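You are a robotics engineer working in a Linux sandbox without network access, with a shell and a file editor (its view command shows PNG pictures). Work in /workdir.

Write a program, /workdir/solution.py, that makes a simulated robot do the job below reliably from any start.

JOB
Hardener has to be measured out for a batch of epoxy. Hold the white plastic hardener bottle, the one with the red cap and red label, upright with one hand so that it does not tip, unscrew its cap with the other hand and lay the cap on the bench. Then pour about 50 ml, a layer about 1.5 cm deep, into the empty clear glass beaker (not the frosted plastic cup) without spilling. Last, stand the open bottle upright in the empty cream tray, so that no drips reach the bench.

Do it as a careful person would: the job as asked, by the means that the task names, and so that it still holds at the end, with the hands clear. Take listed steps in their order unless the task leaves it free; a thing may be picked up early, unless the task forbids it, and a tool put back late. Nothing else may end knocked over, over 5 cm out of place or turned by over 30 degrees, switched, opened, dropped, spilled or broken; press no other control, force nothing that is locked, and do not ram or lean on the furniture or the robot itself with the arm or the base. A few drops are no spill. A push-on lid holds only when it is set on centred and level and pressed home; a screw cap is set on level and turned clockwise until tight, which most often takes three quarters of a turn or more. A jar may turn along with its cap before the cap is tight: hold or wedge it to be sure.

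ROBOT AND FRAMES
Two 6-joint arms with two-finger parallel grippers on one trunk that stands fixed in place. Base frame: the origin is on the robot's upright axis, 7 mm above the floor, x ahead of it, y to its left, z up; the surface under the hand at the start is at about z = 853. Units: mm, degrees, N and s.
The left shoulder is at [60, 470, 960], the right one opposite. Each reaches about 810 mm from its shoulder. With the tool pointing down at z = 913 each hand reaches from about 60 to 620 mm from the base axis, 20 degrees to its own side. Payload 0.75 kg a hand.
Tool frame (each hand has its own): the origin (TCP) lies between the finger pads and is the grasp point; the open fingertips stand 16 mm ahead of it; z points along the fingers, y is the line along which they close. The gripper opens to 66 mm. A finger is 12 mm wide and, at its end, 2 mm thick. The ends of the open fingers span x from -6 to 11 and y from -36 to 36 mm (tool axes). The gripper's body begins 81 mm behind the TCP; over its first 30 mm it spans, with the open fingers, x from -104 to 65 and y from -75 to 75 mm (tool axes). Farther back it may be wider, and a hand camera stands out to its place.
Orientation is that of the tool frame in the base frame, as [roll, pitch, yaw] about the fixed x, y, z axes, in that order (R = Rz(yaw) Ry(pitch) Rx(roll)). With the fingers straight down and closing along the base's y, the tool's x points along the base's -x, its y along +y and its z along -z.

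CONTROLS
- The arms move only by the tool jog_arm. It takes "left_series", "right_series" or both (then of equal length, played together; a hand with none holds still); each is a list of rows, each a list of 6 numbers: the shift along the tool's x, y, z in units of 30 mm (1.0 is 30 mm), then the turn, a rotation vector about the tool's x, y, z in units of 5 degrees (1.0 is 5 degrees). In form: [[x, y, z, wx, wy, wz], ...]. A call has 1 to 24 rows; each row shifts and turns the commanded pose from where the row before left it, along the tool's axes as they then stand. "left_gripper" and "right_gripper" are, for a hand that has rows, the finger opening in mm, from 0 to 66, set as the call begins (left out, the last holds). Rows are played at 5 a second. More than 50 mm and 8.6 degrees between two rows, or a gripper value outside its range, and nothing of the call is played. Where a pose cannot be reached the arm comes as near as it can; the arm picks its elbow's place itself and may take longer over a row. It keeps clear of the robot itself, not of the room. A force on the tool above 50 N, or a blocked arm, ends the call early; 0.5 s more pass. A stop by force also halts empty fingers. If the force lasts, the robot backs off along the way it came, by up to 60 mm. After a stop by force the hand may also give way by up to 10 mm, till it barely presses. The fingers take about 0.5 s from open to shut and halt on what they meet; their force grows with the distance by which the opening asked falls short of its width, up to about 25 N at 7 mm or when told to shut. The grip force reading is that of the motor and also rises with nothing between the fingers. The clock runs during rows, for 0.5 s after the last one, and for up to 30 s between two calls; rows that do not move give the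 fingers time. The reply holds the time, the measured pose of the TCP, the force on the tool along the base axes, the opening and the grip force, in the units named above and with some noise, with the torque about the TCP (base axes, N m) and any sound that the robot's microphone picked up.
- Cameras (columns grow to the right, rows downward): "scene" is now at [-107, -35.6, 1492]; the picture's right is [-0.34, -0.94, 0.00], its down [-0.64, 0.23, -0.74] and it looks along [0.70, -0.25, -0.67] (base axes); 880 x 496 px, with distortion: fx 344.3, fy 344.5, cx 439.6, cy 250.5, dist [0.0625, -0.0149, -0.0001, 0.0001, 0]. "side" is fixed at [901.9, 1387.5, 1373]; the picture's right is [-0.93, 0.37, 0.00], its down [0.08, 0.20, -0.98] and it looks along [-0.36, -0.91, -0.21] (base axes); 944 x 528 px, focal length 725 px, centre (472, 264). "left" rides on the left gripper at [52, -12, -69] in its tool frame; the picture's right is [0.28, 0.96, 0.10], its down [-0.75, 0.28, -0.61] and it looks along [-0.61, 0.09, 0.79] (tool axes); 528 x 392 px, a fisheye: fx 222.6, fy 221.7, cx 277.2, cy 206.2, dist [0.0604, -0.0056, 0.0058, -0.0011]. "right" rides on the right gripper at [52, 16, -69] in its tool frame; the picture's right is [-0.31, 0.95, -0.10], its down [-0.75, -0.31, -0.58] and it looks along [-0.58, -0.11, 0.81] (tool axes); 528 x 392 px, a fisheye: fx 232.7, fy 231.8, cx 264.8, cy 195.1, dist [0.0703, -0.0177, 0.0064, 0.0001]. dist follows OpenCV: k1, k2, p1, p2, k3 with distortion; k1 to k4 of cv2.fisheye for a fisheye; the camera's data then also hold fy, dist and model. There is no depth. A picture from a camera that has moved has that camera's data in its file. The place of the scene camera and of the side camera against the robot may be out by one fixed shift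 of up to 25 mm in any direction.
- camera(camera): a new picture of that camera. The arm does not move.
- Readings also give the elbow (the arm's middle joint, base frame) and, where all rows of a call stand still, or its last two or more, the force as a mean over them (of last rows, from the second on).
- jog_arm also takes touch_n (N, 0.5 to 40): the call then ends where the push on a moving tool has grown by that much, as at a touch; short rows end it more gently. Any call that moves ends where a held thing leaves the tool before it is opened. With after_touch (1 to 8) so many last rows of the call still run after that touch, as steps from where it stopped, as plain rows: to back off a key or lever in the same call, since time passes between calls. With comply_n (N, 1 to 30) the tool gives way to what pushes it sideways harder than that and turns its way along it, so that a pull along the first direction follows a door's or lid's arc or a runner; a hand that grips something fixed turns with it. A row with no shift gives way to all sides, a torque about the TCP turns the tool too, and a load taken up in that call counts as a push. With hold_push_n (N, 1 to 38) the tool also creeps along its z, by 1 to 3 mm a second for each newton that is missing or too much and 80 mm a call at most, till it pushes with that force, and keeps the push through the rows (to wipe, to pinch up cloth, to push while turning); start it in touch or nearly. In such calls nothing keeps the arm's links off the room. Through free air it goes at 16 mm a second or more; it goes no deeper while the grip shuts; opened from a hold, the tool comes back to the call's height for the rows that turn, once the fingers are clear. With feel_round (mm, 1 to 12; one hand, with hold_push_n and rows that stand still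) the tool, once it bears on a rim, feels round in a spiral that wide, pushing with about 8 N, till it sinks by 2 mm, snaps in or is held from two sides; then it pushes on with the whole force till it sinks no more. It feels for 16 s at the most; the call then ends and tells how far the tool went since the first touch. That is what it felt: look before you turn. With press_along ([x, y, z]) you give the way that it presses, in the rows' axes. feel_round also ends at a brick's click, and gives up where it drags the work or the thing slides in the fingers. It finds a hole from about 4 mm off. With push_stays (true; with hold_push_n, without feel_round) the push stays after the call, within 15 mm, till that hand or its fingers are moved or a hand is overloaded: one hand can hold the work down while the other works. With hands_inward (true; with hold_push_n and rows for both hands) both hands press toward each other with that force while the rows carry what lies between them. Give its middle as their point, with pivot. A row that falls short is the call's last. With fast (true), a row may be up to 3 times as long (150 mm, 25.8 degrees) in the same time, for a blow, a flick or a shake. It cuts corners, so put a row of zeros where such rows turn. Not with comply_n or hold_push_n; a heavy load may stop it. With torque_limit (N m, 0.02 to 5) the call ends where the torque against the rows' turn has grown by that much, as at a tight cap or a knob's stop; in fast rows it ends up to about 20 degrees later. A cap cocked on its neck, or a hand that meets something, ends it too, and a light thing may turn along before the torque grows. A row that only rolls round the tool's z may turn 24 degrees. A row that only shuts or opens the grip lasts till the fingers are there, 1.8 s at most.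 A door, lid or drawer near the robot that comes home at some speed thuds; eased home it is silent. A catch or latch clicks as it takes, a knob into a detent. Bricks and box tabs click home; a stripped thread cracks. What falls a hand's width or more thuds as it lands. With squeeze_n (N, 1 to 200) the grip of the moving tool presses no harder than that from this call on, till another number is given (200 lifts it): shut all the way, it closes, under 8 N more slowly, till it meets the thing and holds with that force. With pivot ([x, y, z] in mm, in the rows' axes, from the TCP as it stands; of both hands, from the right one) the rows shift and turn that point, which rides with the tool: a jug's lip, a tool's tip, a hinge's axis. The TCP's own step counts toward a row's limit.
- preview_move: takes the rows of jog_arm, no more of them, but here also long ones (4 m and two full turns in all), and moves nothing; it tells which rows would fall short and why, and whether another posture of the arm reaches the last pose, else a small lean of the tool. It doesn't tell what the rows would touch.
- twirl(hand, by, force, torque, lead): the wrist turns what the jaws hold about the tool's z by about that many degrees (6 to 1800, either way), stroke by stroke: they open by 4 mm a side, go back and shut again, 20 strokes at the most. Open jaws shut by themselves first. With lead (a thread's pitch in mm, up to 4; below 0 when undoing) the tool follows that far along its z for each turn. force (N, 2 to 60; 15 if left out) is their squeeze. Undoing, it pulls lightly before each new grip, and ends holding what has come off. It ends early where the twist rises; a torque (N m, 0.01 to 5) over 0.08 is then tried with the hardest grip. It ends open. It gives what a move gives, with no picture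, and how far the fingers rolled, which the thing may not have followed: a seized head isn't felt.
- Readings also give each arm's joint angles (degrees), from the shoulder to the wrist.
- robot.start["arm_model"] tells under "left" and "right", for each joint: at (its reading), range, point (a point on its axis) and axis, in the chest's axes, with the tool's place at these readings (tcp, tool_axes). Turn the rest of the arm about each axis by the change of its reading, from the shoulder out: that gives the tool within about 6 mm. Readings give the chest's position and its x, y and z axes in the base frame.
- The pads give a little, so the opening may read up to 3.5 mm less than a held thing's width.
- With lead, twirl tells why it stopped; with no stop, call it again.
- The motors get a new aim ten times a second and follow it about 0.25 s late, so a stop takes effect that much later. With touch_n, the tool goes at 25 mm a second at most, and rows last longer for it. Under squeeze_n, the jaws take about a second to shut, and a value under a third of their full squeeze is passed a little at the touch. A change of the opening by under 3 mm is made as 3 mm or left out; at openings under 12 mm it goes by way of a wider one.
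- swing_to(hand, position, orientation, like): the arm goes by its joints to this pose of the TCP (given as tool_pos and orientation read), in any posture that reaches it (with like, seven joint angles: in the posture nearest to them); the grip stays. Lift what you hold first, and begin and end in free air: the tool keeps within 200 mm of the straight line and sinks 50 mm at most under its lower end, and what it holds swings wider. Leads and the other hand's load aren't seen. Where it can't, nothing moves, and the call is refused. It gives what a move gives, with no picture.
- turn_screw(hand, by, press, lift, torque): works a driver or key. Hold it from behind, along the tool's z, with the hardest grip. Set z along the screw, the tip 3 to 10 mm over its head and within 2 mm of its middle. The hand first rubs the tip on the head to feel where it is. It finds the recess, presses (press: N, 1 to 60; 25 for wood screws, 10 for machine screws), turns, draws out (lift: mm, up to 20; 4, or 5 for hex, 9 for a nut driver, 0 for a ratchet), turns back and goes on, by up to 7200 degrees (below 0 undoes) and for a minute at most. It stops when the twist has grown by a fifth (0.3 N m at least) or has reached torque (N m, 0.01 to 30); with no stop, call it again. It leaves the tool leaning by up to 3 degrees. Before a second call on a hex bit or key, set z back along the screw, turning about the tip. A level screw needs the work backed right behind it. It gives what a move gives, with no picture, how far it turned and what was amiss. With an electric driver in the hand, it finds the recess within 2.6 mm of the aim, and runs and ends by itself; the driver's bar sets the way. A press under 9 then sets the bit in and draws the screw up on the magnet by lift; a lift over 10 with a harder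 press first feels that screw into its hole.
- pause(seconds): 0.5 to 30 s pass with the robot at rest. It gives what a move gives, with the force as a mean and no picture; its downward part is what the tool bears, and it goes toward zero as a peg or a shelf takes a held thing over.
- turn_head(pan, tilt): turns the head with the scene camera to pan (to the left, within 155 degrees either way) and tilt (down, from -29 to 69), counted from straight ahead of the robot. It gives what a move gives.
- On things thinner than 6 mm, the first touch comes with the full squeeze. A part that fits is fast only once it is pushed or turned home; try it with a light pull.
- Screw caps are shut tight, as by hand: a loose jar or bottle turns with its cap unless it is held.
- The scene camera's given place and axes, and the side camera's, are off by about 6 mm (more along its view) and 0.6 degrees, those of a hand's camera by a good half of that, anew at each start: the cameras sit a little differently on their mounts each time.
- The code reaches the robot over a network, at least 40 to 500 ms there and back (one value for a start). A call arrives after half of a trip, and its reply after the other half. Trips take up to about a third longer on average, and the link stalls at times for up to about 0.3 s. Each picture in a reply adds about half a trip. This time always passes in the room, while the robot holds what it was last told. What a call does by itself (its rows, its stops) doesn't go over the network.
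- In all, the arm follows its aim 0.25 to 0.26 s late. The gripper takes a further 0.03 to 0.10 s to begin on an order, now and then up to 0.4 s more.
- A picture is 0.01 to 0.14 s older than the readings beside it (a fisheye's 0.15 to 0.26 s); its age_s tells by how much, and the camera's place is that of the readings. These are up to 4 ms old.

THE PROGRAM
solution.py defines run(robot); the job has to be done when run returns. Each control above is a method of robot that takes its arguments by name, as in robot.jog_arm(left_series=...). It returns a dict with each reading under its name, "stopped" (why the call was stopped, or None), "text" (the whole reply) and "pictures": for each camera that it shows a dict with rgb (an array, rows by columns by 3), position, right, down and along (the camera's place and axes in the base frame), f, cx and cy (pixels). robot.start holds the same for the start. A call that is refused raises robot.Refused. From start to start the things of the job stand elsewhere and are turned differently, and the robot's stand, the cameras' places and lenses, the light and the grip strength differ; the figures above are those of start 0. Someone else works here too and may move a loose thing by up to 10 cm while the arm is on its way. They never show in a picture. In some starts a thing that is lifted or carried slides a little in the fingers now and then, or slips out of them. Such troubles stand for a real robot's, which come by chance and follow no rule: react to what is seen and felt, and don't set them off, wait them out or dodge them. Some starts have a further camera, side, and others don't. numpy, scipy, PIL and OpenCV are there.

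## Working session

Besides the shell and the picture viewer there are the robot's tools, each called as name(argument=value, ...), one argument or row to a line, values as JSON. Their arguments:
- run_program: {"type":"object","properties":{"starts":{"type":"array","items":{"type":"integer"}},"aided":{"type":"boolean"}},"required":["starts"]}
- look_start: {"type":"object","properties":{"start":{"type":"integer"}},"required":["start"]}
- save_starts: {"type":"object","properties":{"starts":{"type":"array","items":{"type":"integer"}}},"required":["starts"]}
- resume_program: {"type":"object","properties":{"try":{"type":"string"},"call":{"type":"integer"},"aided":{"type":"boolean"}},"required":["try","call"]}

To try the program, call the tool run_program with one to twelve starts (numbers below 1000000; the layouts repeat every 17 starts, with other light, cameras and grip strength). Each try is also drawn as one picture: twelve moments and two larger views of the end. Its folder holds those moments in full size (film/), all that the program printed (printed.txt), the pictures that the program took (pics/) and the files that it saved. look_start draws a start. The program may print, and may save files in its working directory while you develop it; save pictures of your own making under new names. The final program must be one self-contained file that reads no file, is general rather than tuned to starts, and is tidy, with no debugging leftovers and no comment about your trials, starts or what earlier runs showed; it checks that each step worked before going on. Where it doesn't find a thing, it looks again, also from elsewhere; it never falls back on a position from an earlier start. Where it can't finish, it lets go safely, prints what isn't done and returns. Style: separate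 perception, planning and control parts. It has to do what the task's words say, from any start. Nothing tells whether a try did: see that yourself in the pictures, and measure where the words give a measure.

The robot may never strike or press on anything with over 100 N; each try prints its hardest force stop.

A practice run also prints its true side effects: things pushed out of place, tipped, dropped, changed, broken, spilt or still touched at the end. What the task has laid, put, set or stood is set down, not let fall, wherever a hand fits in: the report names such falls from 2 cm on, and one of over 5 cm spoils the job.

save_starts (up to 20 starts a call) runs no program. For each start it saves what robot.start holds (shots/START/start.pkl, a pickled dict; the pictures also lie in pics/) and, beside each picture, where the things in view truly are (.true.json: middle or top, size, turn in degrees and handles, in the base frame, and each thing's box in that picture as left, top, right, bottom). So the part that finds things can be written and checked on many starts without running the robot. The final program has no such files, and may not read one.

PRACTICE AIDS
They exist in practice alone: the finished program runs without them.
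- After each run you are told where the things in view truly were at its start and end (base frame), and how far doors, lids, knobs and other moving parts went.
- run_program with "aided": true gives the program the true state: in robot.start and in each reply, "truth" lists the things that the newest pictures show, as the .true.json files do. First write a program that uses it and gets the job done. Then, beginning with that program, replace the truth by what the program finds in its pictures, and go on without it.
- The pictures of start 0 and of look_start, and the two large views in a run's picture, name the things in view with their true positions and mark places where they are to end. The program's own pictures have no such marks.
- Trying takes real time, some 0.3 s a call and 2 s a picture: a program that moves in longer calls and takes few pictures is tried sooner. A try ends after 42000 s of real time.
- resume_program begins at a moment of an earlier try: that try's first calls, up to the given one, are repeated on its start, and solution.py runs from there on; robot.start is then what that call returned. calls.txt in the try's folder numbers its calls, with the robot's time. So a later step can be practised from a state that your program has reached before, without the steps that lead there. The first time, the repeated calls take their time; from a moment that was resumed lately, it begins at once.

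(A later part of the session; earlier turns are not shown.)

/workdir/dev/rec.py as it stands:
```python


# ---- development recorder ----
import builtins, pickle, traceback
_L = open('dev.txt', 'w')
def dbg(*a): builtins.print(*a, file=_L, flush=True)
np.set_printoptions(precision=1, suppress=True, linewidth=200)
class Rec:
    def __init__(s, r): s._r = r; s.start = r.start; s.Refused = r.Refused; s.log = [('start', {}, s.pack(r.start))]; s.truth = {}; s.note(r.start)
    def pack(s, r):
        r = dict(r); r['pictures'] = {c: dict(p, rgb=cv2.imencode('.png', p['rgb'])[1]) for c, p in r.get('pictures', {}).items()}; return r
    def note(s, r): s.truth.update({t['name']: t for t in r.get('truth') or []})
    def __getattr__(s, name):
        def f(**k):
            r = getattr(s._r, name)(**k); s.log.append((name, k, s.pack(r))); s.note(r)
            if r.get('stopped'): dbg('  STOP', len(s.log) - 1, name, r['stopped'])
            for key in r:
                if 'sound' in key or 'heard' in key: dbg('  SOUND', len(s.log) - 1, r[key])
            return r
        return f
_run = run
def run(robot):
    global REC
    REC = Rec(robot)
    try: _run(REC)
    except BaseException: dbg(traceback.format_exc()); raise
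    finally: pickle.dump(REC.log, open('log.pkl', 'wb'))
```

View /tmp/a.png

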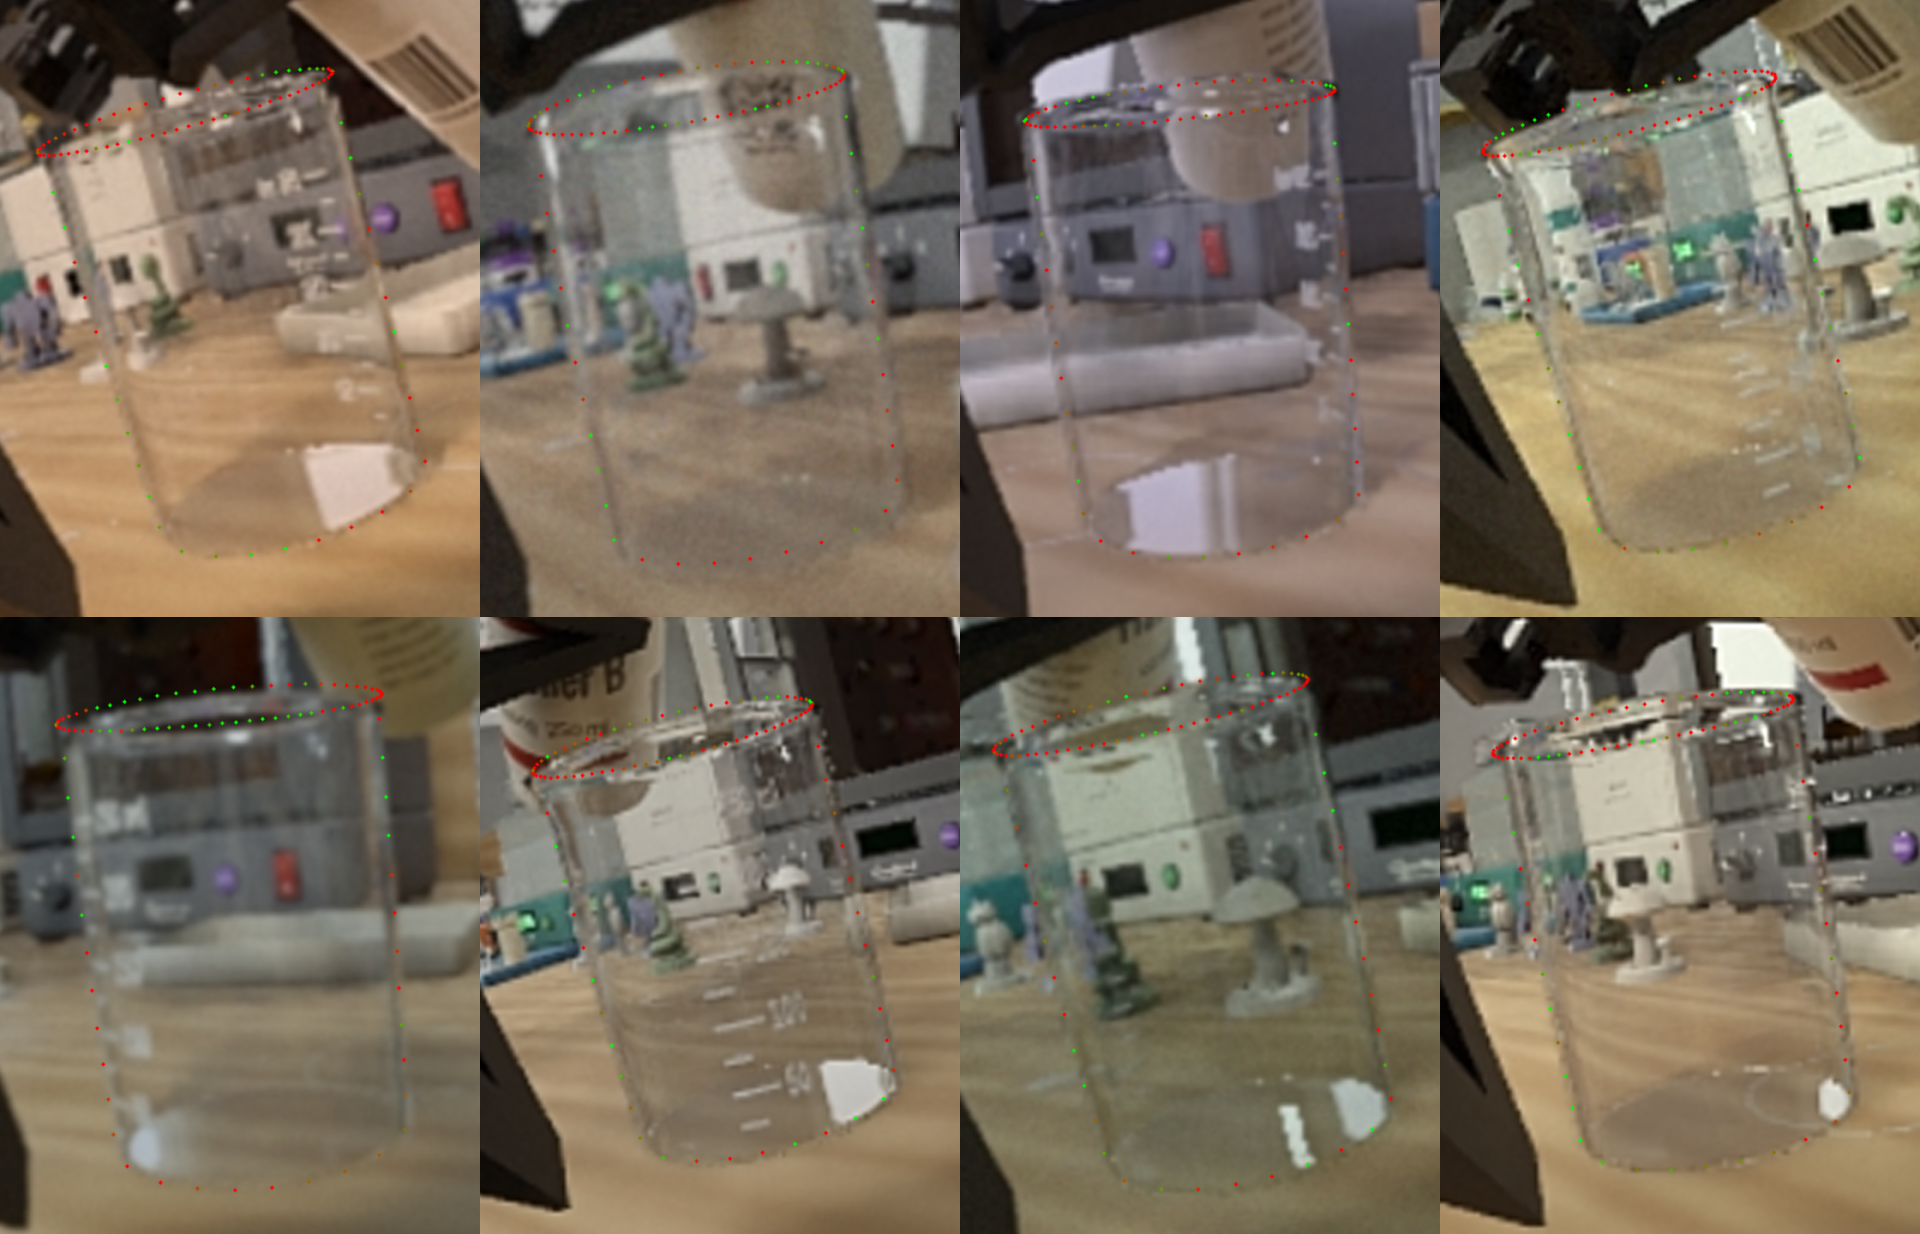

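```bash
cd /workdir/dev; ls; wc -l p*.py; cat build.sh; cat p00_head.py
```

```text
base0.py
build.sh
cal.py
camlib.py
ds.py
dv.py
e1.py
e2.py
e3.py
e4.py
e5.py
ed.py
fing.py
fing2.py
fing3.py
fing4.py
fr.py
g1.py
g2.py
g3.py
g4.py
g5.py
g6.py
g7.py
lg
m1.py
m2.py
m3.py
m4.py
m5.py
mont.py
mv.py
old
p00_head.py
p10_view.py
p20_find.py
p30_plan.py
p50_control.py
p60_job.py
prof.py
rec.py
rp.py
sag.py
sag2.py
t1.py
t2.py
t3.py
t4.py
v1.py
v2.py
v3.py
v4.py
v5.py
v6.py
v7.py
v8.py
x_common.py
  194 p00_head.py
  311 p10_view.py
  261 p20_find.py
  277 p30_plan.py
  248 p50_control.py
  406 p60_job.py
   18 prof.py
 1715 total
#!/bin/bash
cd /workdir/dev; cat p[0-9][0-9]_*.py $1 x_common.py rec.py > ../solution.py; python3 -m py_compile ../solution.py
"""Measure out hardener: open the bottle, pour 50 ml into the beaker, stand the bottle in the tray.

Units are mm, degrees, N and ml. The parts are: geometry, perception, planning, control, the job.
"""
from dataclasses import dataclass
from functools import cache, cached_property, partial
from itertools import product

import cv2
import numpy as np
from scipy import ndimage
from scipy.spatial.transform import Rotation


class Trouble(Exception):
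    """A step that did not work."""


# ======================================================================================
# Geometry
# ======================================================================================

UP = np.array([0.0, 0.0, 1.0])

BOTTLE_RADIUS, BOTTLE_HEIGHT, BOTTLE_WALL, MOUTH_RADIUS = 30.0, 148.0, 1.5, 15.0
BOTTLE_PROFILE = ((0, 27.5), (3.5, 30), (100, 30), (107, 27), (128, 15))  # (height, radius)
LABEL_BAND = (82.0, 100.0)
COLLAR_BAND, COLLAR_RADIUS = (130.0, 132.0), 17.5
CAP_RADIUS, CAP_HEIGHT, CAP_SEAT = 18.0, 16.0, 135.3
BEAKER_RADIUS, BEAKER_BORE, BEAKER_HEIGHT, BEAKER_FLOOR = 34.5, 32.5, 94.0, 2.5
TRAY_HALF, TRAY_HEIGHT, TRAY_CORNER, TRAY_FLOOR = np.array([85.0, 60.0]), 20.0, 9.0, 4.0

# The straight edges of an open finger, in the tool frame.
FINGER_EDGES = np.array([
    [[-0.5, 33.0, 15.8], [-23.6, 39.2, -48.9]], [[7.6, 33.0, 16.1], [-1.4, 33.0, 16.1]],
    [[9.3, 34.8, 16.4], [20.3, 58.4, -38.4]], [[3.1, 35.1, -2.4], [11.3, 38.9, -42.9]],
    [[2.8, 34.9, -2.8], [-15.9, 39.9, -54.7]], [[-16.1, 40.1, -55.4], [11.7, 40.1, -55.6]]])
OPEN = 66.0

# Balls (x, y, z, radius) that enclose a hand, in the tool frame, the bottle and the cap.
HAND_BALLS = np.array(
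    [[x, side * y, z, radius] for side in (-1, 1) for x, y, z, radius in (
        (3, 34, 6, 9), (0, 39, -18, 14), (-2, 46, -45, 22), (0, 54, -90, 30), (0, 18, -95, 32), (56, 13, -76, 12))]
    + [[-45, 0, -125, 22], [-84, 0, -115, 31], [0, 0, -130, 34], [0, 0, -165, 32]], float)
BOTTLE_BALLS = np.array([[0, 0, 22, 33], [0, 0, 55, 32], [0, 0, 90, 32], [0, 0, 135, 20]], float)
CAP_BALLS = np.array([[0, 0, 8, 18]], float)
NO_BALLS = np.zeros((0, 4))


def unit(v):
    v = np.asarray(v, float)
    return v / np.maximum(np.linalg.norm(v, axis=-1, keepdims=True), 1e-12)


def turn(vector):
    """Rotation matrix (or matrices) of a rotation vector in degrees."""
    return Rotation.from_rotvec(np.asarray(vector, float), degrees=True).as_matrix()


def turn_vector(matrix):
    return Rotation.from_matrix(matrix).as_rotvec(degrees=True)


def turn_between(a, b):
    """The smallest rotation that takes direction a to direction b."""
    return turn(unit(np.cross(a, b)) * angle_between(a, b))


def angle_between(a, b):
    return float(np.degrees(np.arctan2(np.linalg.norm(np.cross(a, b)), np.dot(a, b))))


def bearing(v):
    return float(np.degrees(np.arctan2(v[1], v[0])))


def level(heading):
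    """Horizontal unit vector with the given bearing."""
    return np.array([np.cos(np.radians(heading)), np.sin(np.radians(heading)), 0.0])


def hand_axes(heading, dip, roll=0.0):
    """Tool axes with the fingers along a bearing, dipped below level and rolled about themselves."""
    return turn([0, 0, heading]) @ turn([0, 90 + dip, 0]) @ turn([0, 0, roll])


def circle(height, radius, count=48):
    a = np.linspace(0, 2 * np.pi, count, endpoint=False)
    return np.c_[radius * np.cos(a), radius * np.sin(a), np.full(count, float(height))]


def gaps_between(balls, others):
    """The distance from each ball to the nearest of the others."""
    return (np.linalg.norm(balls[:, None, :3] - others[:, :3], axis=-1) - others[:, 3]).min(1, initial=1e3) - balls[:, 3]


class Pose:
    """A place and three axes."""

    def __init__(self, place=(0, 0, 0), axes=None):
        self.place = np.array(place, float)
        self.axes = np.eye(3) if axes is None else np.array(axes, float)

    def __matmul__(self, other):
        return Pose(self.outward(other.place), self.axes @ other.axes)

    def inverse(self):
        return Pose(-self.place @ self.axes, self.axes.T)

    def outward(self, points):
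        return np.asarray(points, float) @ self.axes.T + self.place

    def inward(self, points):
        return (np.asarray(points, float) - self.place) @ self.axes

    def carry(self, balls):
        return np.c_[self.outward(balls[:, :3]), balls[:, 3]]

    def shifted(self, by):
        return Pose(self.place + by, self.axes)

    @property
    def z(self):
        return self.axes[:, 2]


def between(start, end, share):
    return Pose(start.place + share * (end.place - start.place),
                start.axes @ turn(share * turn_vector(start.axes.T @ end.axes)))


def straight(start, end, pace):
    """Poses on the straight way, about pace mm (or a quarter as many degrees) apart."""
    length = max(np.linalg.norm(end.place - start.place), 4 * np.linalg.norm(turn_vector(start.axes.T @ end.axes)))
    count = max(1, int(np.ceil(length / pace)))
    return [between(start, end, (i + 1) / count) for i in range(count)]


def through(corners, pace):
    return [pose for start, end in zip(corners, corners[1:]) for pose in straight(start, end, pace)]


class Kinematics:
    """Closed form kinematics of an arm: waist, shoulder, elbow, forearm roll, wrist bend, wrist roll."""

    USED = [0, 1, 3, 4, 5, 6]

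    def __init__(self, start, hand):
        model = start["arm_model"][hand]
        shoulder, elbow, wrist = np.array(model["point"])[[1, 3, 5]]
        mirror = np.sign(model["axis"][0][2])
        self.signs = np.array([mirror, 1, 1, mirror, 1, mirror])
        self.limits = np.sort(np.array(model["range"])[self.USED] * self.signs[:, None])
        self.shoulder = shoulder + start["chest position"]
        self.upper, self.fore, self.hand = np.linalg.norm([elbow - shoulder, wrist - elbow, model["tcp"] - wrist], axis=1)
        upper = (elbow - shoulder) @ turn([0, 0, mirror * model["at"][0]])
        self.crook = np.degrees(np.arctan2(upper[0], upper[2])) - model["at"][1]

    def links(self, joints):
        """Elbow, wrist and tool pose."""
        waist = turn([0, 0, joints[0]])
        elbow = self.shoulder + self.upper * (waist @ turn([0, joints[1] + self.crook, 0]))[:, 2]
        forearm = waist @ turn([0, joints[1] + joints[2], 0])
        wrist = elbow + self.fore * forearm[:, 2]
        axes = forearm @ Rotation.from_euler("ZYZ", joints[3:], degrees=True).as_matrix()
        return elbow, wrist, Pose(wrist + self.hand * axes[:, 2], axes)

    def pose(self, joints):
        return self.links(joints)[2]

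    def balls(self, joints):
        """Balls that enclose the hand and the arm."""
        elbow, wrist, tool = self.links(joints)
        arm = np.vstack([np.linspace(wrist, elbow, 8), np.linspace(elbow, self.shoulder, 7)[1:-2]])
        return np.vstack([tool.carry(HAND_BALLS), np.c_[arm, np.full(len(arm), 36)]])

    def joints(self, pose, twist=0.0):
        """Joint angles for a tool pose, with the forearm's roll near a given twist; None if it is out of reach."""
        span = pose.place - self.hand * pose.z - self.shoulder
        length = np.linalg.norm(span)
        if not 100 < length < self.upper + self.fore:
            return None
        lean = angle_between(UP, span)
        near, far = (np.degrees(np.arccos((a * a + length ** 2 - b * b) / (2 * a * length)))
                     for a, b in ((self.upper, self.fore), (self.fore, self.upper)))
        shoulder = lean - near - self.crook
        wrist = (turn([0, 0, bearing(span)]) @ turn([0, lean + far, 0])).T @ pose.axes
        twist = twist + (bearing(wrist[:, 2]) - twist + 90) % 180 - 90
        rest = turn([0, 0, -twist]) @ wrist
        joints = np.array([bearing(span), shoulder, lean + far - shoulder, twist,
                           np.degrees(np.arctan2(rest[0, 2], rest[2, 2])), np.degrees(np.arctan2(rest[1, 0], rest[1, 1]))])
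        return joints if np.all((joints > self.limits[:, 0]) & (joints < self.limits[:, 1])) else None
```

```bash
cd /workdir/dev; cat p10_view.py
```

```text
# ======================================================================================
# Perception
# ======================================================================================

RED_EDGE, PALE_EDGE, ANY_EDGE, DARK_LINE = range(4)
WEAK_SUPPORT = 0.3  # a thing counts as seen where it is expected if this share of its outline shows


def blur(image, sigma):
    return cv2.GaussianBlur(image, (0, 0), sigma)


def sample(image, pixels):
    """Bilinear samples at a 2D array of pixels; zero outside of the picture."""
    return cv2.remap(image, np.clip(pixels, -1e4, 1e4).astype(np.float32), None, cv2.INTER_LINEAR)


def pick(image, pixels):
    """The values at the nearest pixels."""
    x, y = np.moveaxis(np.clip(np.round(pixels), 0, np.array(image.shape[1::-1]) - 1).astype(int), -1, 0)
    return image[y, x]


def disc(radius):
    return cv2.getStructuringElement(cv2.MORPH_ELLIPSE, (2 * radius + 1,) * 2)


def widen(mask, margin):
    return cv2.dilate(mask.astype(np.uint8), disc(margin)) > 0


def gradient(image):
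    return np.stack([cv2.Scharr(image, -1, 1, 0), cv2.Scharr(image, -1, 0, 1)], -1) / 32


class View:
    """A picture with its lens and the pose of its camera."""

    def __init__(self, picture, correction=Pose()):
        self.rgb = np.asarray(picture["rgb"], np.float32)
        u, _, vt = np.linalg.svd(np.array([picture[k] for k in ("right", "down", "along")], float).T)
        self.pose = correction @ Pose(picture["position"], u @ vt)
        self.focal = np.array([picture["f"], picture.get("fy", picture["f"])], float)
        self.centre = np.array([picture["cx"], picture["cy"]], float)
        self.fisheye = picture.get("model") == "fisheye"
        self.lens = np.r_[picture.get("dist", []), np.zeros(5)][:5]
        self.hidden = np.zeros(self.rgb.shape[:2], bool)  # pixels that the robot covers
        self.tones = None                                 # see Bench.relate
        self._blurred = {}

    def project(self, points):
        x, y, z = np.moveaxis(self.pose.inward(points), -1, 0)
        k = self.lens
        if self.fisheye:
            radius = np.maximum(np.hypot(x, y), 1e-9)
            angle = np.minimum(np.arctan2(radius, z), 1.7)
            s = angle * angle
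            gain = angle * (1 + s * (k[0] + s * (k[1] + s * (k[2] + s * k[3])))) / radius
            u, v = x * gain, y * gain
        else:
            x, y = x / np.maximum(z, 1), y / np.maximum(z, 1)
            s = np.minimum(x * x + y * y, 2.5)
            gain = 1 + s * (k[0] + s * (k[1] + s * k[4]))
            u = x * gain + 2 * k[2] * x * y + k[3] * (s + 2 * x * x)
            v = y * gain + 2 * k[3] * x * y + k[2] * (s + 2 * y * y)
        return np.stack([u, v], -1) * self.focal + self.centre

    def shows(self, pixels):
        size = np.array(self.rgb.shape[1::-1])
        return np.all((pixels > 2) & (pixels < size - 3), axis=-1) & ~pick(self.hidden, pixels)

    def cover(self, *clouds, margin=0):
        """The pixels of convex solids, each given by points."""
        mask = np.zeros(self.hidden.shape, np.uint8)
        for cloud in clouds:
            cv2.fillConvexPoly(mask, cv2.convexHull(np.round(self.project(cloud)).astype(np.int32)), 1)
        return widen(mask, margin)

    def cover_balls(self, balls, spare):
        return self.cover(*(ball[:3] + (ball[3] + spare) * BALL_SOLID for ball in balls))

    def hide_before(self, place, balls):
        """Hide those balls that are nearer to the camera than a place."""
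        local = self.pose.inward(balls[:, :3])
        nearer = np.linalg.norm(local, axis=1) < np.linalg.norm(place - self.pose.place)
        self.hidden |= self.cover_balls(balls[nearer & (local[:, 2] > balls[:, 3])], -3)
        return self

    @cached_property
    def _fields(self):
        """For each kind of edge, its direction at every pixel, scaled by its clarity (0 to 1).

        Edges without a bright and a dark side are stored by their doubled angle.
        """
        image = blur(self.rgb, 0.8)
        red, green, blue = np.moveaxis(image, -1, 0)
        light = blur(image.mean(2), 5)[..., None] + 40
        gx, gy = np.moveaxis(gradient(image), -1, 0)
        spread = np.stack([(gx * gx - gy * gy).mean(2), 2 * (gx * gy).mean(2)], -1)
        spread /= np.sqrt(np.linalg.norm(spread, axis=-1, keepdims=True)) + 1e-6
        bend = gradient(gradient(image.mean(2)))
        valley = np.stack([bend[..., 0, 0] - bend[..., 1, 1], 2 * bend[..., 0, 1]], -1)
        valley *= (bend[..., 0, 0] + bend[..., 1, 1] > 0)[..., None]
        fields = []
        for field, faint in ((-gradient(red - 2 * green + blue), 0.04), (gradient(red - blue), 0.025),
                             (spread, 0.025), (valley, 0.012)):
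            field = field / light
            strongest = cv2.dilate(np.linalg.norm(field, axis=-1), np.ones((5, 5), np.uint8))
            fields.append(field / np.hypot(strongest, faint)[..., None])
        return fields

    def edge_match(self, kinds, pixels, normals, sigma=0):
        """How well the picture shows each expected edge; pixels is (tries, edges, 2)."""
        match = np.zeros(pixels.shape[:2], np.float32)
        for kind in np.unique(kinds):
            if (kind, sigma) not in self._blurred:
                field = self._fields[kind]
                self._blurred[kind, sigma] = blur(field, sigma) * np.float32(np.hypot(1, sigma / 1.2)) if sigma else field
            own = kinds == kind
            nx, ny = normals[own].T
            wanted = np.c_[nx, ny] if kind in (RED_EDGE, PALE_EDGE) else np.c_[nx * nx - ny * ny, 2 * nx * ny]
            match[:, own] = (sample(self._blurred[kind, sigma], pixels[:, own]) * wanted).sum(-1)
        return match


# An outline is an array with one row for each piece of edge: point (3), tangent (3), kind.
# Seen from the eye, the thing lies to the right of the tangent.

def edge_rows(points, tangents, kind):
    return np.c_[points, unit(tangents), np.broadcast_to(kind, len(points))]


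def flatten(points, eye, towards):
    """Perspective coordinates of points for an eye that looks at a given place."""
    local = (points - eye) @ turn_between(UP, towards - eye + [1e-3, 0, 0])
    return (1000 * local[:, :2] / np.maximum(local[:, 2:], 1)).astype(np.float32)


def silhouette(cloud, eye, kind, count):
    flat = flatten(cloud, eye, cloud.mean(0))
    hull = cv2.convexHull(flat, returnPoints=False)[:, 0]
    hull = np.r_[hull, hull[0]]
    run = np.r_[0, np.cumsum(np.linalg.norm(np.diff(flat[hull], axis=0), axis=1))]
    at = (np.arange(count) + 0.5) * run[-1] / count

    def along(s):
        return np.stack([np.interp(s, run, c) for c in cloud[hull].T], -1)

    half = 0.3 * run[-1] / count
    return edge_rows(along(at), along(at + half) - along(at - half), kind)


def outside(outline, cloud, eye):
    """The part of an outline that is not seen against a convex solid."""
    hull = cv2.convexHull(flatten(cloud, eye, cloud.mean(0)))
    flat = flatten(outline[:, :3], eye, cloud.mean(0))
    return outline[[cv2.pointPolygonTest(hull, tuple(map(float, p)), False) < 0 for p in flat]]


def ring(height, radius, kind, count, sense=1):
    points = circle(height, radius, count)
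    return edge_rows(points, sense * np.cross(UP, points), kind)


def facing(outline, eye):
    """The part of a ring on an upright cylinder that faces the eye."""
    points = outline[:, :3]
    return outline[(unit(points * [1, 1, 0]) * unit(eye - points)).sum(1) > 0.25]


def lathe(profile, count=48):
    return np.vstack([circle(height, radius, count) for height, radius in profile])


BODY_SOLID = lathe(BOTTLE_PROFILE)
COLLAR_SOLID = lathe([(height, COLLAR_RADIUS) for height in COLLAR_BAND])
NECK_SOLID = lathe(((COLLAR_BAND[1], MOUTH_RADIUS), (BOTTLE_HEIGHT, MOUTH_RADIUS)))
CAP_SOLID = lathe(((0, CAP_RADIUS), (CAP_HEIGHT - 1, CAP_RADIUS), (CAP_HEIGHT, CAP_RADIUS - 1)))
BEAKER_SOLID = lathe(((0, BEAKER_RADIUS - 1), (BEAKER_HEIGHT, BEAKER_RADIUS - 1)))
TRAY_SOLID = np.vstack([lathe(((1, TRAY_CORNER), (TRAY_HEIGHT, TRAY_CORNER)), 16) + [*(TRAY_HALF - TRAY_CORNER) * (x, y), 0]
                        for x in (-1, 1) for y in (-1, 1)])
BALL_SOLID = lathe([(np.cos(a), np.sin(a)) for a in np.linspace(0, np.pi, 7)], 12)


def bottle_outline(eye, capped=True):
    head, kind = (CAP_SOLID + CAP_SEAT * UP, RED_EDGE) if capped else (NECK_SOLID, ANY_EDGE)
    sides = outside(silhouette(BODY_SOLID, eye, ANY_EDGE, 90), np.vstack([head, COLLAR_SOLID]), eye)
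    top, radii = outside(silhouette(head, eye, kind, 44), COLLAR_SOLID, eye), (COLLAR_RADIUS, MOUTH_RADIUS)
    if eye[2] < COLLAR_BAND[0]:
        top, radii = outside(top, BODY_SOLID, eye), radii[::-1]
    rings = [ring(height, BOTTLE_RADIUS, RED_EDGE, 48, sense) for height, sense in zip(LABEL_BAND, (-1, 1))]
    rings += [ring(height, radius, RED_EDGE, 28, sense) for height, radius, sense in zip(COLLAR_BAND, radii, (-1, 1))]
    return np.vstack([sides, top] + [facing(each, eye) for each in rings[:4 - capped]])


def cap_outline(eye):
    return silhouette(CAP_SOLID, eye, RED_EDGE, 50)


def beaker_outline(eye):
    walls = silhouette(BEAKER_SOLID, eye, ANY_EDGE, 40)
    return np.vstack([ring(BEAKER_HEIGHT, BEAKER_RADIUS, DARK_LINE, 64), walls[walls[:, 2] < BEAKER_HEIGHT - 5]])


def tray_outline(eye):
    return silhouette(TRAY_SOLID, eye, PALE_EDGE, 80)


def finger_outline(eye):
    rows = []
    for side in (-1, 1):
        for a, b in FINGER_EDGES * [1, side, 1]:
            share = np.linspace(0.08, 0.92, int(np.linalg.norm(b - a) / 3.5) + 3)[:, None]
            rows.append(edge_rows(a + share * (b - a), np.tile(b - a, (len(share), 1)), ANY_EDGE))
    return np.vstack(rows)


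def place_outline(view, shape, pose, whole=False):
    """The visible (or whole) outline of a thing: its points, their normals in the picture and their kinds."""
    outline = shape(pose.inward(view.pose.place))
    points = pose.outward(outline[:, :3])
    pixels = view.project(points)
    tangents = unit(view.project(points + 0.1 * outline[:, 3:6] @ pose.axes.T) - pixels)
    seen = view.shows(pixels) | whole
    return points[seen], (tangents[:, ::-1] * [1, -1])[seen], outline[seen, 6].astype(int)


def nudged(pose, step, pivot):
    """The pose after a shift (3) and a turn (3) about a pivot."""
    rotation = turn(step[3:])
    return Pose(pivot + rotation @ (pose.place - pivot) + step[:3], rotation @ pose.axes)


class Sighting:
    """A shape's outline in one picture: its pixels, and how they move with each row of freedom."""

    OFFSETS = np.arange(-3, 3.01, 0.125)

    def __init__(self, view, shape, pose, freedom, pivot):
        points, self.normals, self.kinds = place_outline(view, shape, pose)
        moves = freedom[:, None, :3] + np.cross(np.radians(freedom[:, None, 3:]), points - pivot)
        self.view, self.pixels = view, view.project(points)
        self.slopes = (view.project(points + 1e-3 * moves) - self.pixels) * 1e3

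    def match(self, tries, sigma):
        return self.view.edge_match(self.kinds, self.pixels + np.tensordot(tries, self.slopes, 1), self.normals, sigma)

    def equations(self, tolerance):
        """For each point: the trust in the nearest edge, the gap to it, and how each freedom closes that gap."""
        match = self.view.edge_match(self.kinds, self.pixels + self.OFFSETS[:, None, None] * self.normals, self.normals)
        gaps = self.OFFSETS[match.argmax(0)]
        weights = np.clip(2 * match.max(0) - 0.5, 0, 1) * np.clip(1 - (gaps / (1.5 * tolerance)) ** 2, 0, 1) ** 2
        return np.vstack([weights, gaps, (self.slopes * self.normals).sum(-1)])


def sightings(views, *model):
    return [sighting for sighting in (Sighting(view, *model) for view in views) if len(sighting.pixels) >= 12]


def search_pose(views, shape, pose, freedom, pivot, rng):
    """Coarse to fine random search for the pose whose outline lies best on the edges."""
    spread, total = np.eye(len(freedom)), np.zeros(len(freedom))
    for sigma in (6, 4, 2.5, 1.5, 1):
        seen = sightings(views, shape, pose, freedom, pivot)
        if not seen or sigma > max(1, *(np.sqrt((each.slopes ** 2).sum(0).mean()) for each in seen)):
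            continue
        best = np.zeros(len(freedom))
        for _ in range(2):
            tries = rng.multivariate_normal(best, spread, 1200)
            score = np.hstack([each.match(tries, sigma) for each in seen]).mean(1)
            elite = tries[np.argsort(0.004 * ((tries + total) ** 2).sum(1) - score)[:40]]
            best, spread = elite[:15].mean(0), 1.6 * np.atleast_2d(np.cov(elite.T)) + 0.01 * spread
        pose, total = nudged(pose, best @ freedom, pivot), total + best
    return pose, total


@dataclass
class Fit:
    pose: Pose
    support: float          # the share of the outline that the pictures confirm
    steps: np.ndarray       # how much of each freedom was used
    covariance: np.ndarray  # of the steps


def fit_pose(views, shape, guess, freedom, pivot=None, attempts=2):
    """Fit a shape to pictures. Each row of freedom is a likely shift (3) and turn (3) from the guess."""
    pivot = guess.place if pivot is None else pivot
    fits = []
    for attempt in range(attempts):
        pose, total = search_pose(views, shape, guess, freedom, pivot, np.random.default_rng(attempt))
        support, certainty = 0.0, np.eye(len(freedom))
        for tolerance in (2.5, 2, 1.5, 1.5, 1.2, 1.2, 1.2):
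            seen = sightings(views, shape, pose, freedom, pivot)
            if not seen:
                break
            equations = np.hstack([each.equations(tolerance) for each in seen])
            weights, gaps, rows = equations[0], equations[1], equations[2:]
            certainty = (rows * weights) @ rows.T + np.eye(len(rows))
            step = np.linalg.solve(certainty, rows @ (weights * gaps) - total)
            pose, total, support = nudged(pose, step @ freedom, pivot), total + step, float(weights.mean())
        fits.append(Fit(pose, support, total, np.linalg.inv(certainty)))
    return max(fits, key=lambda fit: fit.support)


def together(things):
    """One shape made of several things."""
    def outline(eye):
        parts = [(thing.shape(thing.pose.inward(eye)), thing.pose) for thing in things]
        return np.vstack([np.c_[pose.outward(rows[:, :3]), rows[:, 3:6] @ pose.axes.T, rows[:, 6]] for rows, pose in parts])
    return outline
```

```bash
cd /workdir/dev; cat p20_find.py
```

```text
def grid(reach, step):
    """Level offsets that cover a square."""
    line = np.arange(-reach, reach + step / 2, step)
    return np.stack(np.meshgrid(line, line, [0.0]), -1).reshape(-1, 3)


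# Tests on a pixel's warmth, tint and brightness, each as a log ratio to that of the bench.

def is_wood(warmth, tint, brightness):
    return (np.where(warmth > 0, warmth / 0.33, warmth / 0.15) ** 2 + (tint / 0.08) ** 2 + (brightness / 0.75) ** 2) < 1


def is_see_through(warmth, tint, brightness):
    return (warmth > -0.25) & (abs(tint) < 0.12) & (abs(brightness + 0.25) < 0.45)


def is_pale(warmth, tint, brightness):
    return (warmth < -0.15) & (abs(tint) < 0.15) & (brightness > -0.15)


def is_red(warmth, tint, brightness):
    return (warmth > 0.1) & (tint > 0.25) & (brightness > -1.1)


@dataclass(eq=False)
class Thing:
    name: str
    shape: callable
    solid: np.ndarray
    colour: callable   # a test that the pixels of its core pass
    core: np.ndarray
    balls: np.ndarray = None
    oblong: bool = False
    roaming: float = 150.0  # how far from its last place it may turn up
    support: float = 0.48   # the share of its outline that has to show when it is searched for
    usual_support: float = 0.0
    pose: Pose = None       # of the middle of its foot; None while it does not stand on the bench
    seen: bool = True       # at the last look

    @property
    def freedom(self):
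        return np.diag([3.0, 3.0, 0, 0, 0, 3.0])[[0, 1, 5] if self.oblong else [0, 1]]

    def in_sight(self, view):
        return float(view.shows(view.project(self.pose.outward(self.solid))).mean())

    def tints(self, view, pose):
        """Whether a view has this thing's colour at a pose."""
        pixels = view.project(pose.outward(self.core))
        colour = pick(self.colour(*view.tones), pixels[view.shows(pixels)])
        return len(colour) > 0.4 * len(pixels) and colour.mean() > 0.55


class Bench:
    """What the head camera has shown: the things of the job, the bare wood and the room that other things take."""

    CELL, CORNER, SIZE = 6.0, np.array([80.0, -660.0, 0.0]), (140, 230, 66)

    def __init__(self):
        self.height = 858.0
        self.eye = None
        self.bottle = Thing("bottle", bottle_outline, np.vstack([BODY_SOLID, NECK_SOLID]), is_pale,
                            lathe(((5, 15), (25, 15), (80, 8))), BOTTLE_BALLS)
        self.beaker = Thing("beaker", beaker_outline, BEAKER_SOLID, is_see_through, lathe(((10, 20), (35, 20), (60, 20))))
        self.tray = Thing("tray", tray_outline, TRAY_SOLID, is_pale, grid(45, 9) * [1.5, 1, 0] + 10 * UP, oblong=True)
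        self.cap = Thing("cap", cap_outline, CAP_SOLID, is_red, circle(8, 10), CAP_BALLS, roaming=350)
        self.cells = np.stack(np.meshgrid(*map(np.arange, self.SIZE[:2]), [0], indexing="ij"), -1)[:, :, 0] * self.CELL + self.CORNER
        self.bare = np.zeros(self.SIZE[:2], bool)
        self.relief = np.zeros(self.SIZE[:2], np.float32)
        self._room = self._gaps = None

    @property
    def middle(self):
        return np.array([480.0, 30.0, self.height])

    @property
    def things(self):
        return [thing for thing in (self.bottle, self.beaker, self.tray, self.cap) if thing.pose]

    def below(self, pose):
        return Pose([*pose.place[:2], self.height])

    def relate(self, view, balls):
        """Give a view the warmth, tint and brightness of its pixels against the wood, and hide the robot's balls in it."""
        tones = np.log(blur(view.rgb, 0.8) + 8) @ np.float32([[1, 0, -1], [0.5, -1, 0.5], [1 / 3] * 3]).T
        robot, pixels = view.cover_balls(balls, 25), view.project(self.middle + grid(120, 4) * [1, 2.5, 0])
        samples = pick(tones, pixels[view.shows(pixels)])
        warm = samples[:, 0] > np.percentile(samples[:, 0], 90) - 0.2
        view.tones = warmth, _, brightness = np.moveaxis(tones - np.median(samples[warm], axis=0), -1, 0)
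        view.hidden = widen(robot & (warmth < -0.15) & (brightness < -0.2), 3)
        return view

    def confirms(self, view, thing, fit):
        return fit.support > thing.support and thing.tints(view, fit.pose)

    def shows_capped(self, view):
        return self.cap.tints(view, self.bottle.pose.shifted(CAP_SEAT * UP))

    def search(self, view, thing, middle, reach, depth=0.0):
        """Search a square of the bench for a thing; depth is the doubt about its distance from the camera."""
        colour = thing.colour(*view.tones)
        offsets, found = grid(50, 5 if thing.oblong else 10 / 3), []
        for place in middle + grid(100 * np.ceil(reach / 100 - 0.5), 100):
            for heading in np.arange(0, 180, 7.5) if thing.oblong else [0]:
                pose = Pose(place, turn([0, 0, heading]))
                points, normals, kinds = place_outline(view, thing.shape, pose, whole=True)
                score = view.edge_match(kinds, view.project(points + offsets[:, None]), normals, 1.5 if thing.oblong else 1).mean(1)
                score *= 0.2 + pick(colour, view.project(pose.outward(thing.core[::5]) + offsets[:, None])).mean(1)
                found.append((score.max(), pose.shifted(offsets[score.argmax()])))
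        fits = []
        for _, pose in sorted(found, key=lambda entry: -entry[0])[:5]:
            along = np.r_[depth * unit(pose.place - view.pose.place), 0, 0, 0]
            fits.append(fit_pose([view], thing.shape, pose, np.vstack([thing.freedom, along])))
        dbg('  search', thing.name, [(round(f.support, 2), f.pose.place.round().tolist(), bool(self.confirms(view, thing, f))) for f in fits])
        return max((fit for fit in fits if self.confirms(view, thing, fit)), key=lambda fit: fit.support, default=None)

    def discover(self, view):
        """Find the things of the job, and by their size in the picture the bench's height. Tells if all were found."""
        things = (self.bottle, self.tray, self.beaker)
        fits = [self.search(view, thing, self.middle, 450, depth=20) for thing in things]
        if not all(fits):
            return False
        self.height = float(np.average([fit.pose.place[2] for fit in fits], weights=(2, 2, 1)))
        for thing, fit in zip(things, fits):
            ray = fit.pose.outward(thing.solid.mean(0)) - view.pose.place
            guess = fit.pose.shifted(ray * (self.height - fit.pose.place[2]) / ray[2])
            thing.pose, thing.usual_support = fit_pose([view], thing.shape, guess, thing.freedom).pose, fit.support
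        return True

    def track(self, view, thing):
        """Find a thing again, if it is to be seen. Tells how far it has moved."""
        fit = fit_pose([view], thing.shape, thing.pose, thing.freedom)
        staying = fit.support if np.linalg.norm(fit.steps) < 1.5 and thing.in_sight(view) > 0.3 else 0.0
        thing.seen = True
        if staying < max(thing.support, 0.8 * thing.usual_support):
            dbg('  track doubt', thing.name, round(fit.support, 2), fit.steps, 'sight', round(thing.in_sight(view), 2))
            found = self.search(view, thing, thing.pose.place, thing.roaming)
            if found and found.support > staying + 0.1:
                fit = found
            elif staying < WEAK_SUPPORT:
                thing.seen = False
                return 0.0
        dbg('  track', thing.name, round(fit.support, 2), fit.pose.place - thing.pose.place, 'sight', round(thing.in_sight(view), 2))
        moved = float(np.linalg.norm(fit.pose.place - thing.pose.place))
        if moved > 2.5:
            thing.pose = fit.pose
        return moved

    def chart(self, view, covered):
        """Map the bare wood, and how high anything else may stand on each cell; covered cells stay as they were."""
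        known = view.cover(*(thing.pose.outward(thing.solid) for thing in self.things), margin=4)
        foreign = cv2.morphologyEx(np.uint8(~is_wood(*view.tones)), cv2.MORPH_OPEN, disc(1))
        foreign = (cv2.morphologyEx(foreign, cv2.MORPH_CLOSE, disc(2)) > 0) & ~known
        pixels = view.project(self.cells + self.height * UP)
        seen = view.shows(pixels) & ~pick(covered, pixels)
        self.bare = np.where(seen, pick(~foreign & ~known & (view.tones[2] > -0.45), pixels), self.bare)
        labels = ndimage.label(cv2.erode(np.uint8(self.bare), disc(2)))[0]
        largest = labels == np.argmax(np.bincount(labels.ravel(), minlength=2)[1:]) + 1
        top = cv2.fillConvexPoly(np.zeros(labels.shape, np.uint8), cv2.convexHull(cv2.findNonZero(np.uint8(largest))), 1)
        self.bare &= widen(top, 2)
        rising = np.maximum.accumulate(top > 0)
        self.relief[~rising] = 0
        for height in np.arange(0, self.SIZE[2], 0.5) * self.CELL:
            pixels = view.project(self.cells[rising] + (self.height + height) * UP)
            seen = view.shows(pixels) & ~pick(covered, pixels)
            going = seen & pick(foreign, pixels)
            self.relief[rising] = np.where(seen & ~going, height, np.maximum(self.relief[rising], height))
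            rising[rising] = going
        self.eye, self._room, self._gaps = view.pose.place, None, None

    def footprint(self, thing):
        corners = (thing.pose.outward(thing.solid) - self.CORNER)[:, 1::-1] / self.CELL
        return cv2.fillConvexPoly(np.zeros(self.SIZE[:2], np.uint8), cv2.convexHull(np.round(corners).astype(np.int32)), 1) > 0

    def room(self, places):
        """The distance from places on the bench to the nearest cell that is neither bare nor under the bottle."""
        if self._room is None:
            free = self.bare | widen(self.footprint(self.bottle), 2) if self.bottle.pose else self.bare
            self._room = ndimage.distance_transform_edt(free) * self.CELL
        return pick(self._room, (places - self.CORNER)[..., 1::-1] / self.CELL)

    def gaps(self, balls):
        """The distance from balls to all that stands on the bench, the bottle aside. Bulky things may have handles."""
        if self._gaps is None:
            relief = cv2.dilate(self.relief, disc(1))
            for thing in self.things:
                if thing is not self.bottle:
                    relief = np.maximum(relief, self.footprint(thing) * thing.solid[:, 2].max())
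            heights = np.arange(self.SIZE[2]) * self.CELL
            bulky = cv2.morphologyEx(np.uint8(self.relief > 200), cv2.MORPH_OPEN, np.ones((3, 20), np.uint8))
            taken = (heights < relief[..., None]) | (widen(bulky, 7)[..., None] & (heights > 130))
            self._gaps = np.float32(ndimage.distance_transform_edt(~taken) * self.CELL)
        index = (balls[:, :3] - self.CORNER - self.height * UP) / self.CELL
        return ndimage.map_coordinates(self._gaps, index.T, order=1, mode="nearest") - balls[:, 3]


class Gauge:
    """Measures the hardener in the beaker by the edges that come into the picture of a camera that stands still.

    Its colour changes with what it mirrors. Its surface always shows as a new edge on the near and the far wall.
    """

    STEP = 0.25
    HEIGHTS = np.arange(-16, 46, STEP)
    SHIFTS = np.arange(-9, 9.1, 1.5)  # of the beaker, across the view
    PUDDLE = 3.5                      # the depth at which the hardener covers the floor

    def __init__(self, view, foot, depth):
        facing = bearing(view.pose.place - foot)
        arcs = BEAKER_BORE * np.array([[level(facing + side + a) for a in range(-66, 67, 4)] for side in (0, 180)])
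        places = foot + self.SHIFTS[:, None, None] * level(facing + 90) + self.HEIGHTS[:, None] * UP
        self.walls = view.project(places[:, :, None] + arcs[:, None, None])
        self.floor = view.cover(foot + circle(BEAKER_FLOOR + depth, BEAKER_BORE), margin=3)
        self.upward = np.float32(unit(view.project(foot + 10 * UP) - view.project(foot)))
        self.first = self.slopes(view)
        self.first_near = self.profiles(np.linalg.norm(self.first, axis=-1))[0]
        self.before = self.depth = depth
        self.near_sum = np.zeros(self.first_near.shape)
        self.votes = np.zeros(len(self.SHIFTS))

    def slopes(self, view):
        return gradient(np.log(blur(view.rgb, 0.7) + 8)) @ self.upward

    def new_edges(self, view):
        slopes = self.slopes(view)
        now, first, change = (np.linalg.norm(s, axis=-1) for s in (slopes, self.first, slopes - self.first))
        return np.minimum(now, np.maximum(change - 0.3 * first, 0))

    def profiles(self, edges):
        """The clarity of edges on the near and the far wall, by shift and height."""
        rows = sample(np.sqrt(edges), self.walls.reshape(-1, *self.walls.shape[3:])).mean(1)
        return rows.reshape(self.walls.shape[:3])

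    def bottom(self, shift):
        """The height of the floor's near edge, which lies about where the new edges begin."""
        near = self.near_sum[shift]
        guess = BEAKER_FLOOR if self.before else self.HEIGHTS[np.argmax(near > 0.45 * near.max())] + 1
        return self.HEIGHTS[np.argmax(self.first_near[shift] * np.exp(-((self.HEIGHTS - guess) / 3.5) ** 2))]

    def read(self, view):
        edges = self.new_edges(view)
        near, far = self.profiles(edges)
        noise = np.percentile([near, far], 10)
        near, far = np.maximum(near - noise, 0), np.maximum(far - noise, 0)
        wet = float((cv2.medianBlur(edges, 3)[self.floor] > 0.04 + 2.5 * noise ** 2).mean())
        far = ndimage.maximum_filter1d(far, 7)
        rings = near * np.maximum(far - 0.5 * ndimage.shift(far, (0, -5 / self.STEP), order=0, mode="nearest"), 0)
        rings /= 1 + (np.maximum(self.HEIGHTS - BEAKER_FLOOR - self.depth - 8, 0) / 6) ** 2
        dbg('     gauge wet %.3f ring %.4f noise %.3f' % (wet, rings.max(), noise))
        if self.depth == self.before and wet < 0.04:
            return self.depth
        self.depth = max(self.depth, self.PUDDLE * min(1.0, 2 * wet))
        if rings.max() > 0.02:
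            self.votes += rings.max(1)
            self.near_sum += near * rings.max()
            shift = np.argmax(self.votes)
            top, bottom = self.HEIGHTS[np.argmax(rings[shift])], self.bottom(shift)
            dbg('     gauge shift %.1f top %.2f bottom %.2f' % (self.SHIFTS[shift], top, bottom))
            self.depth = max(min(self.depth, self.PUDDLE), float(top - bottom))
        return self.depth
```

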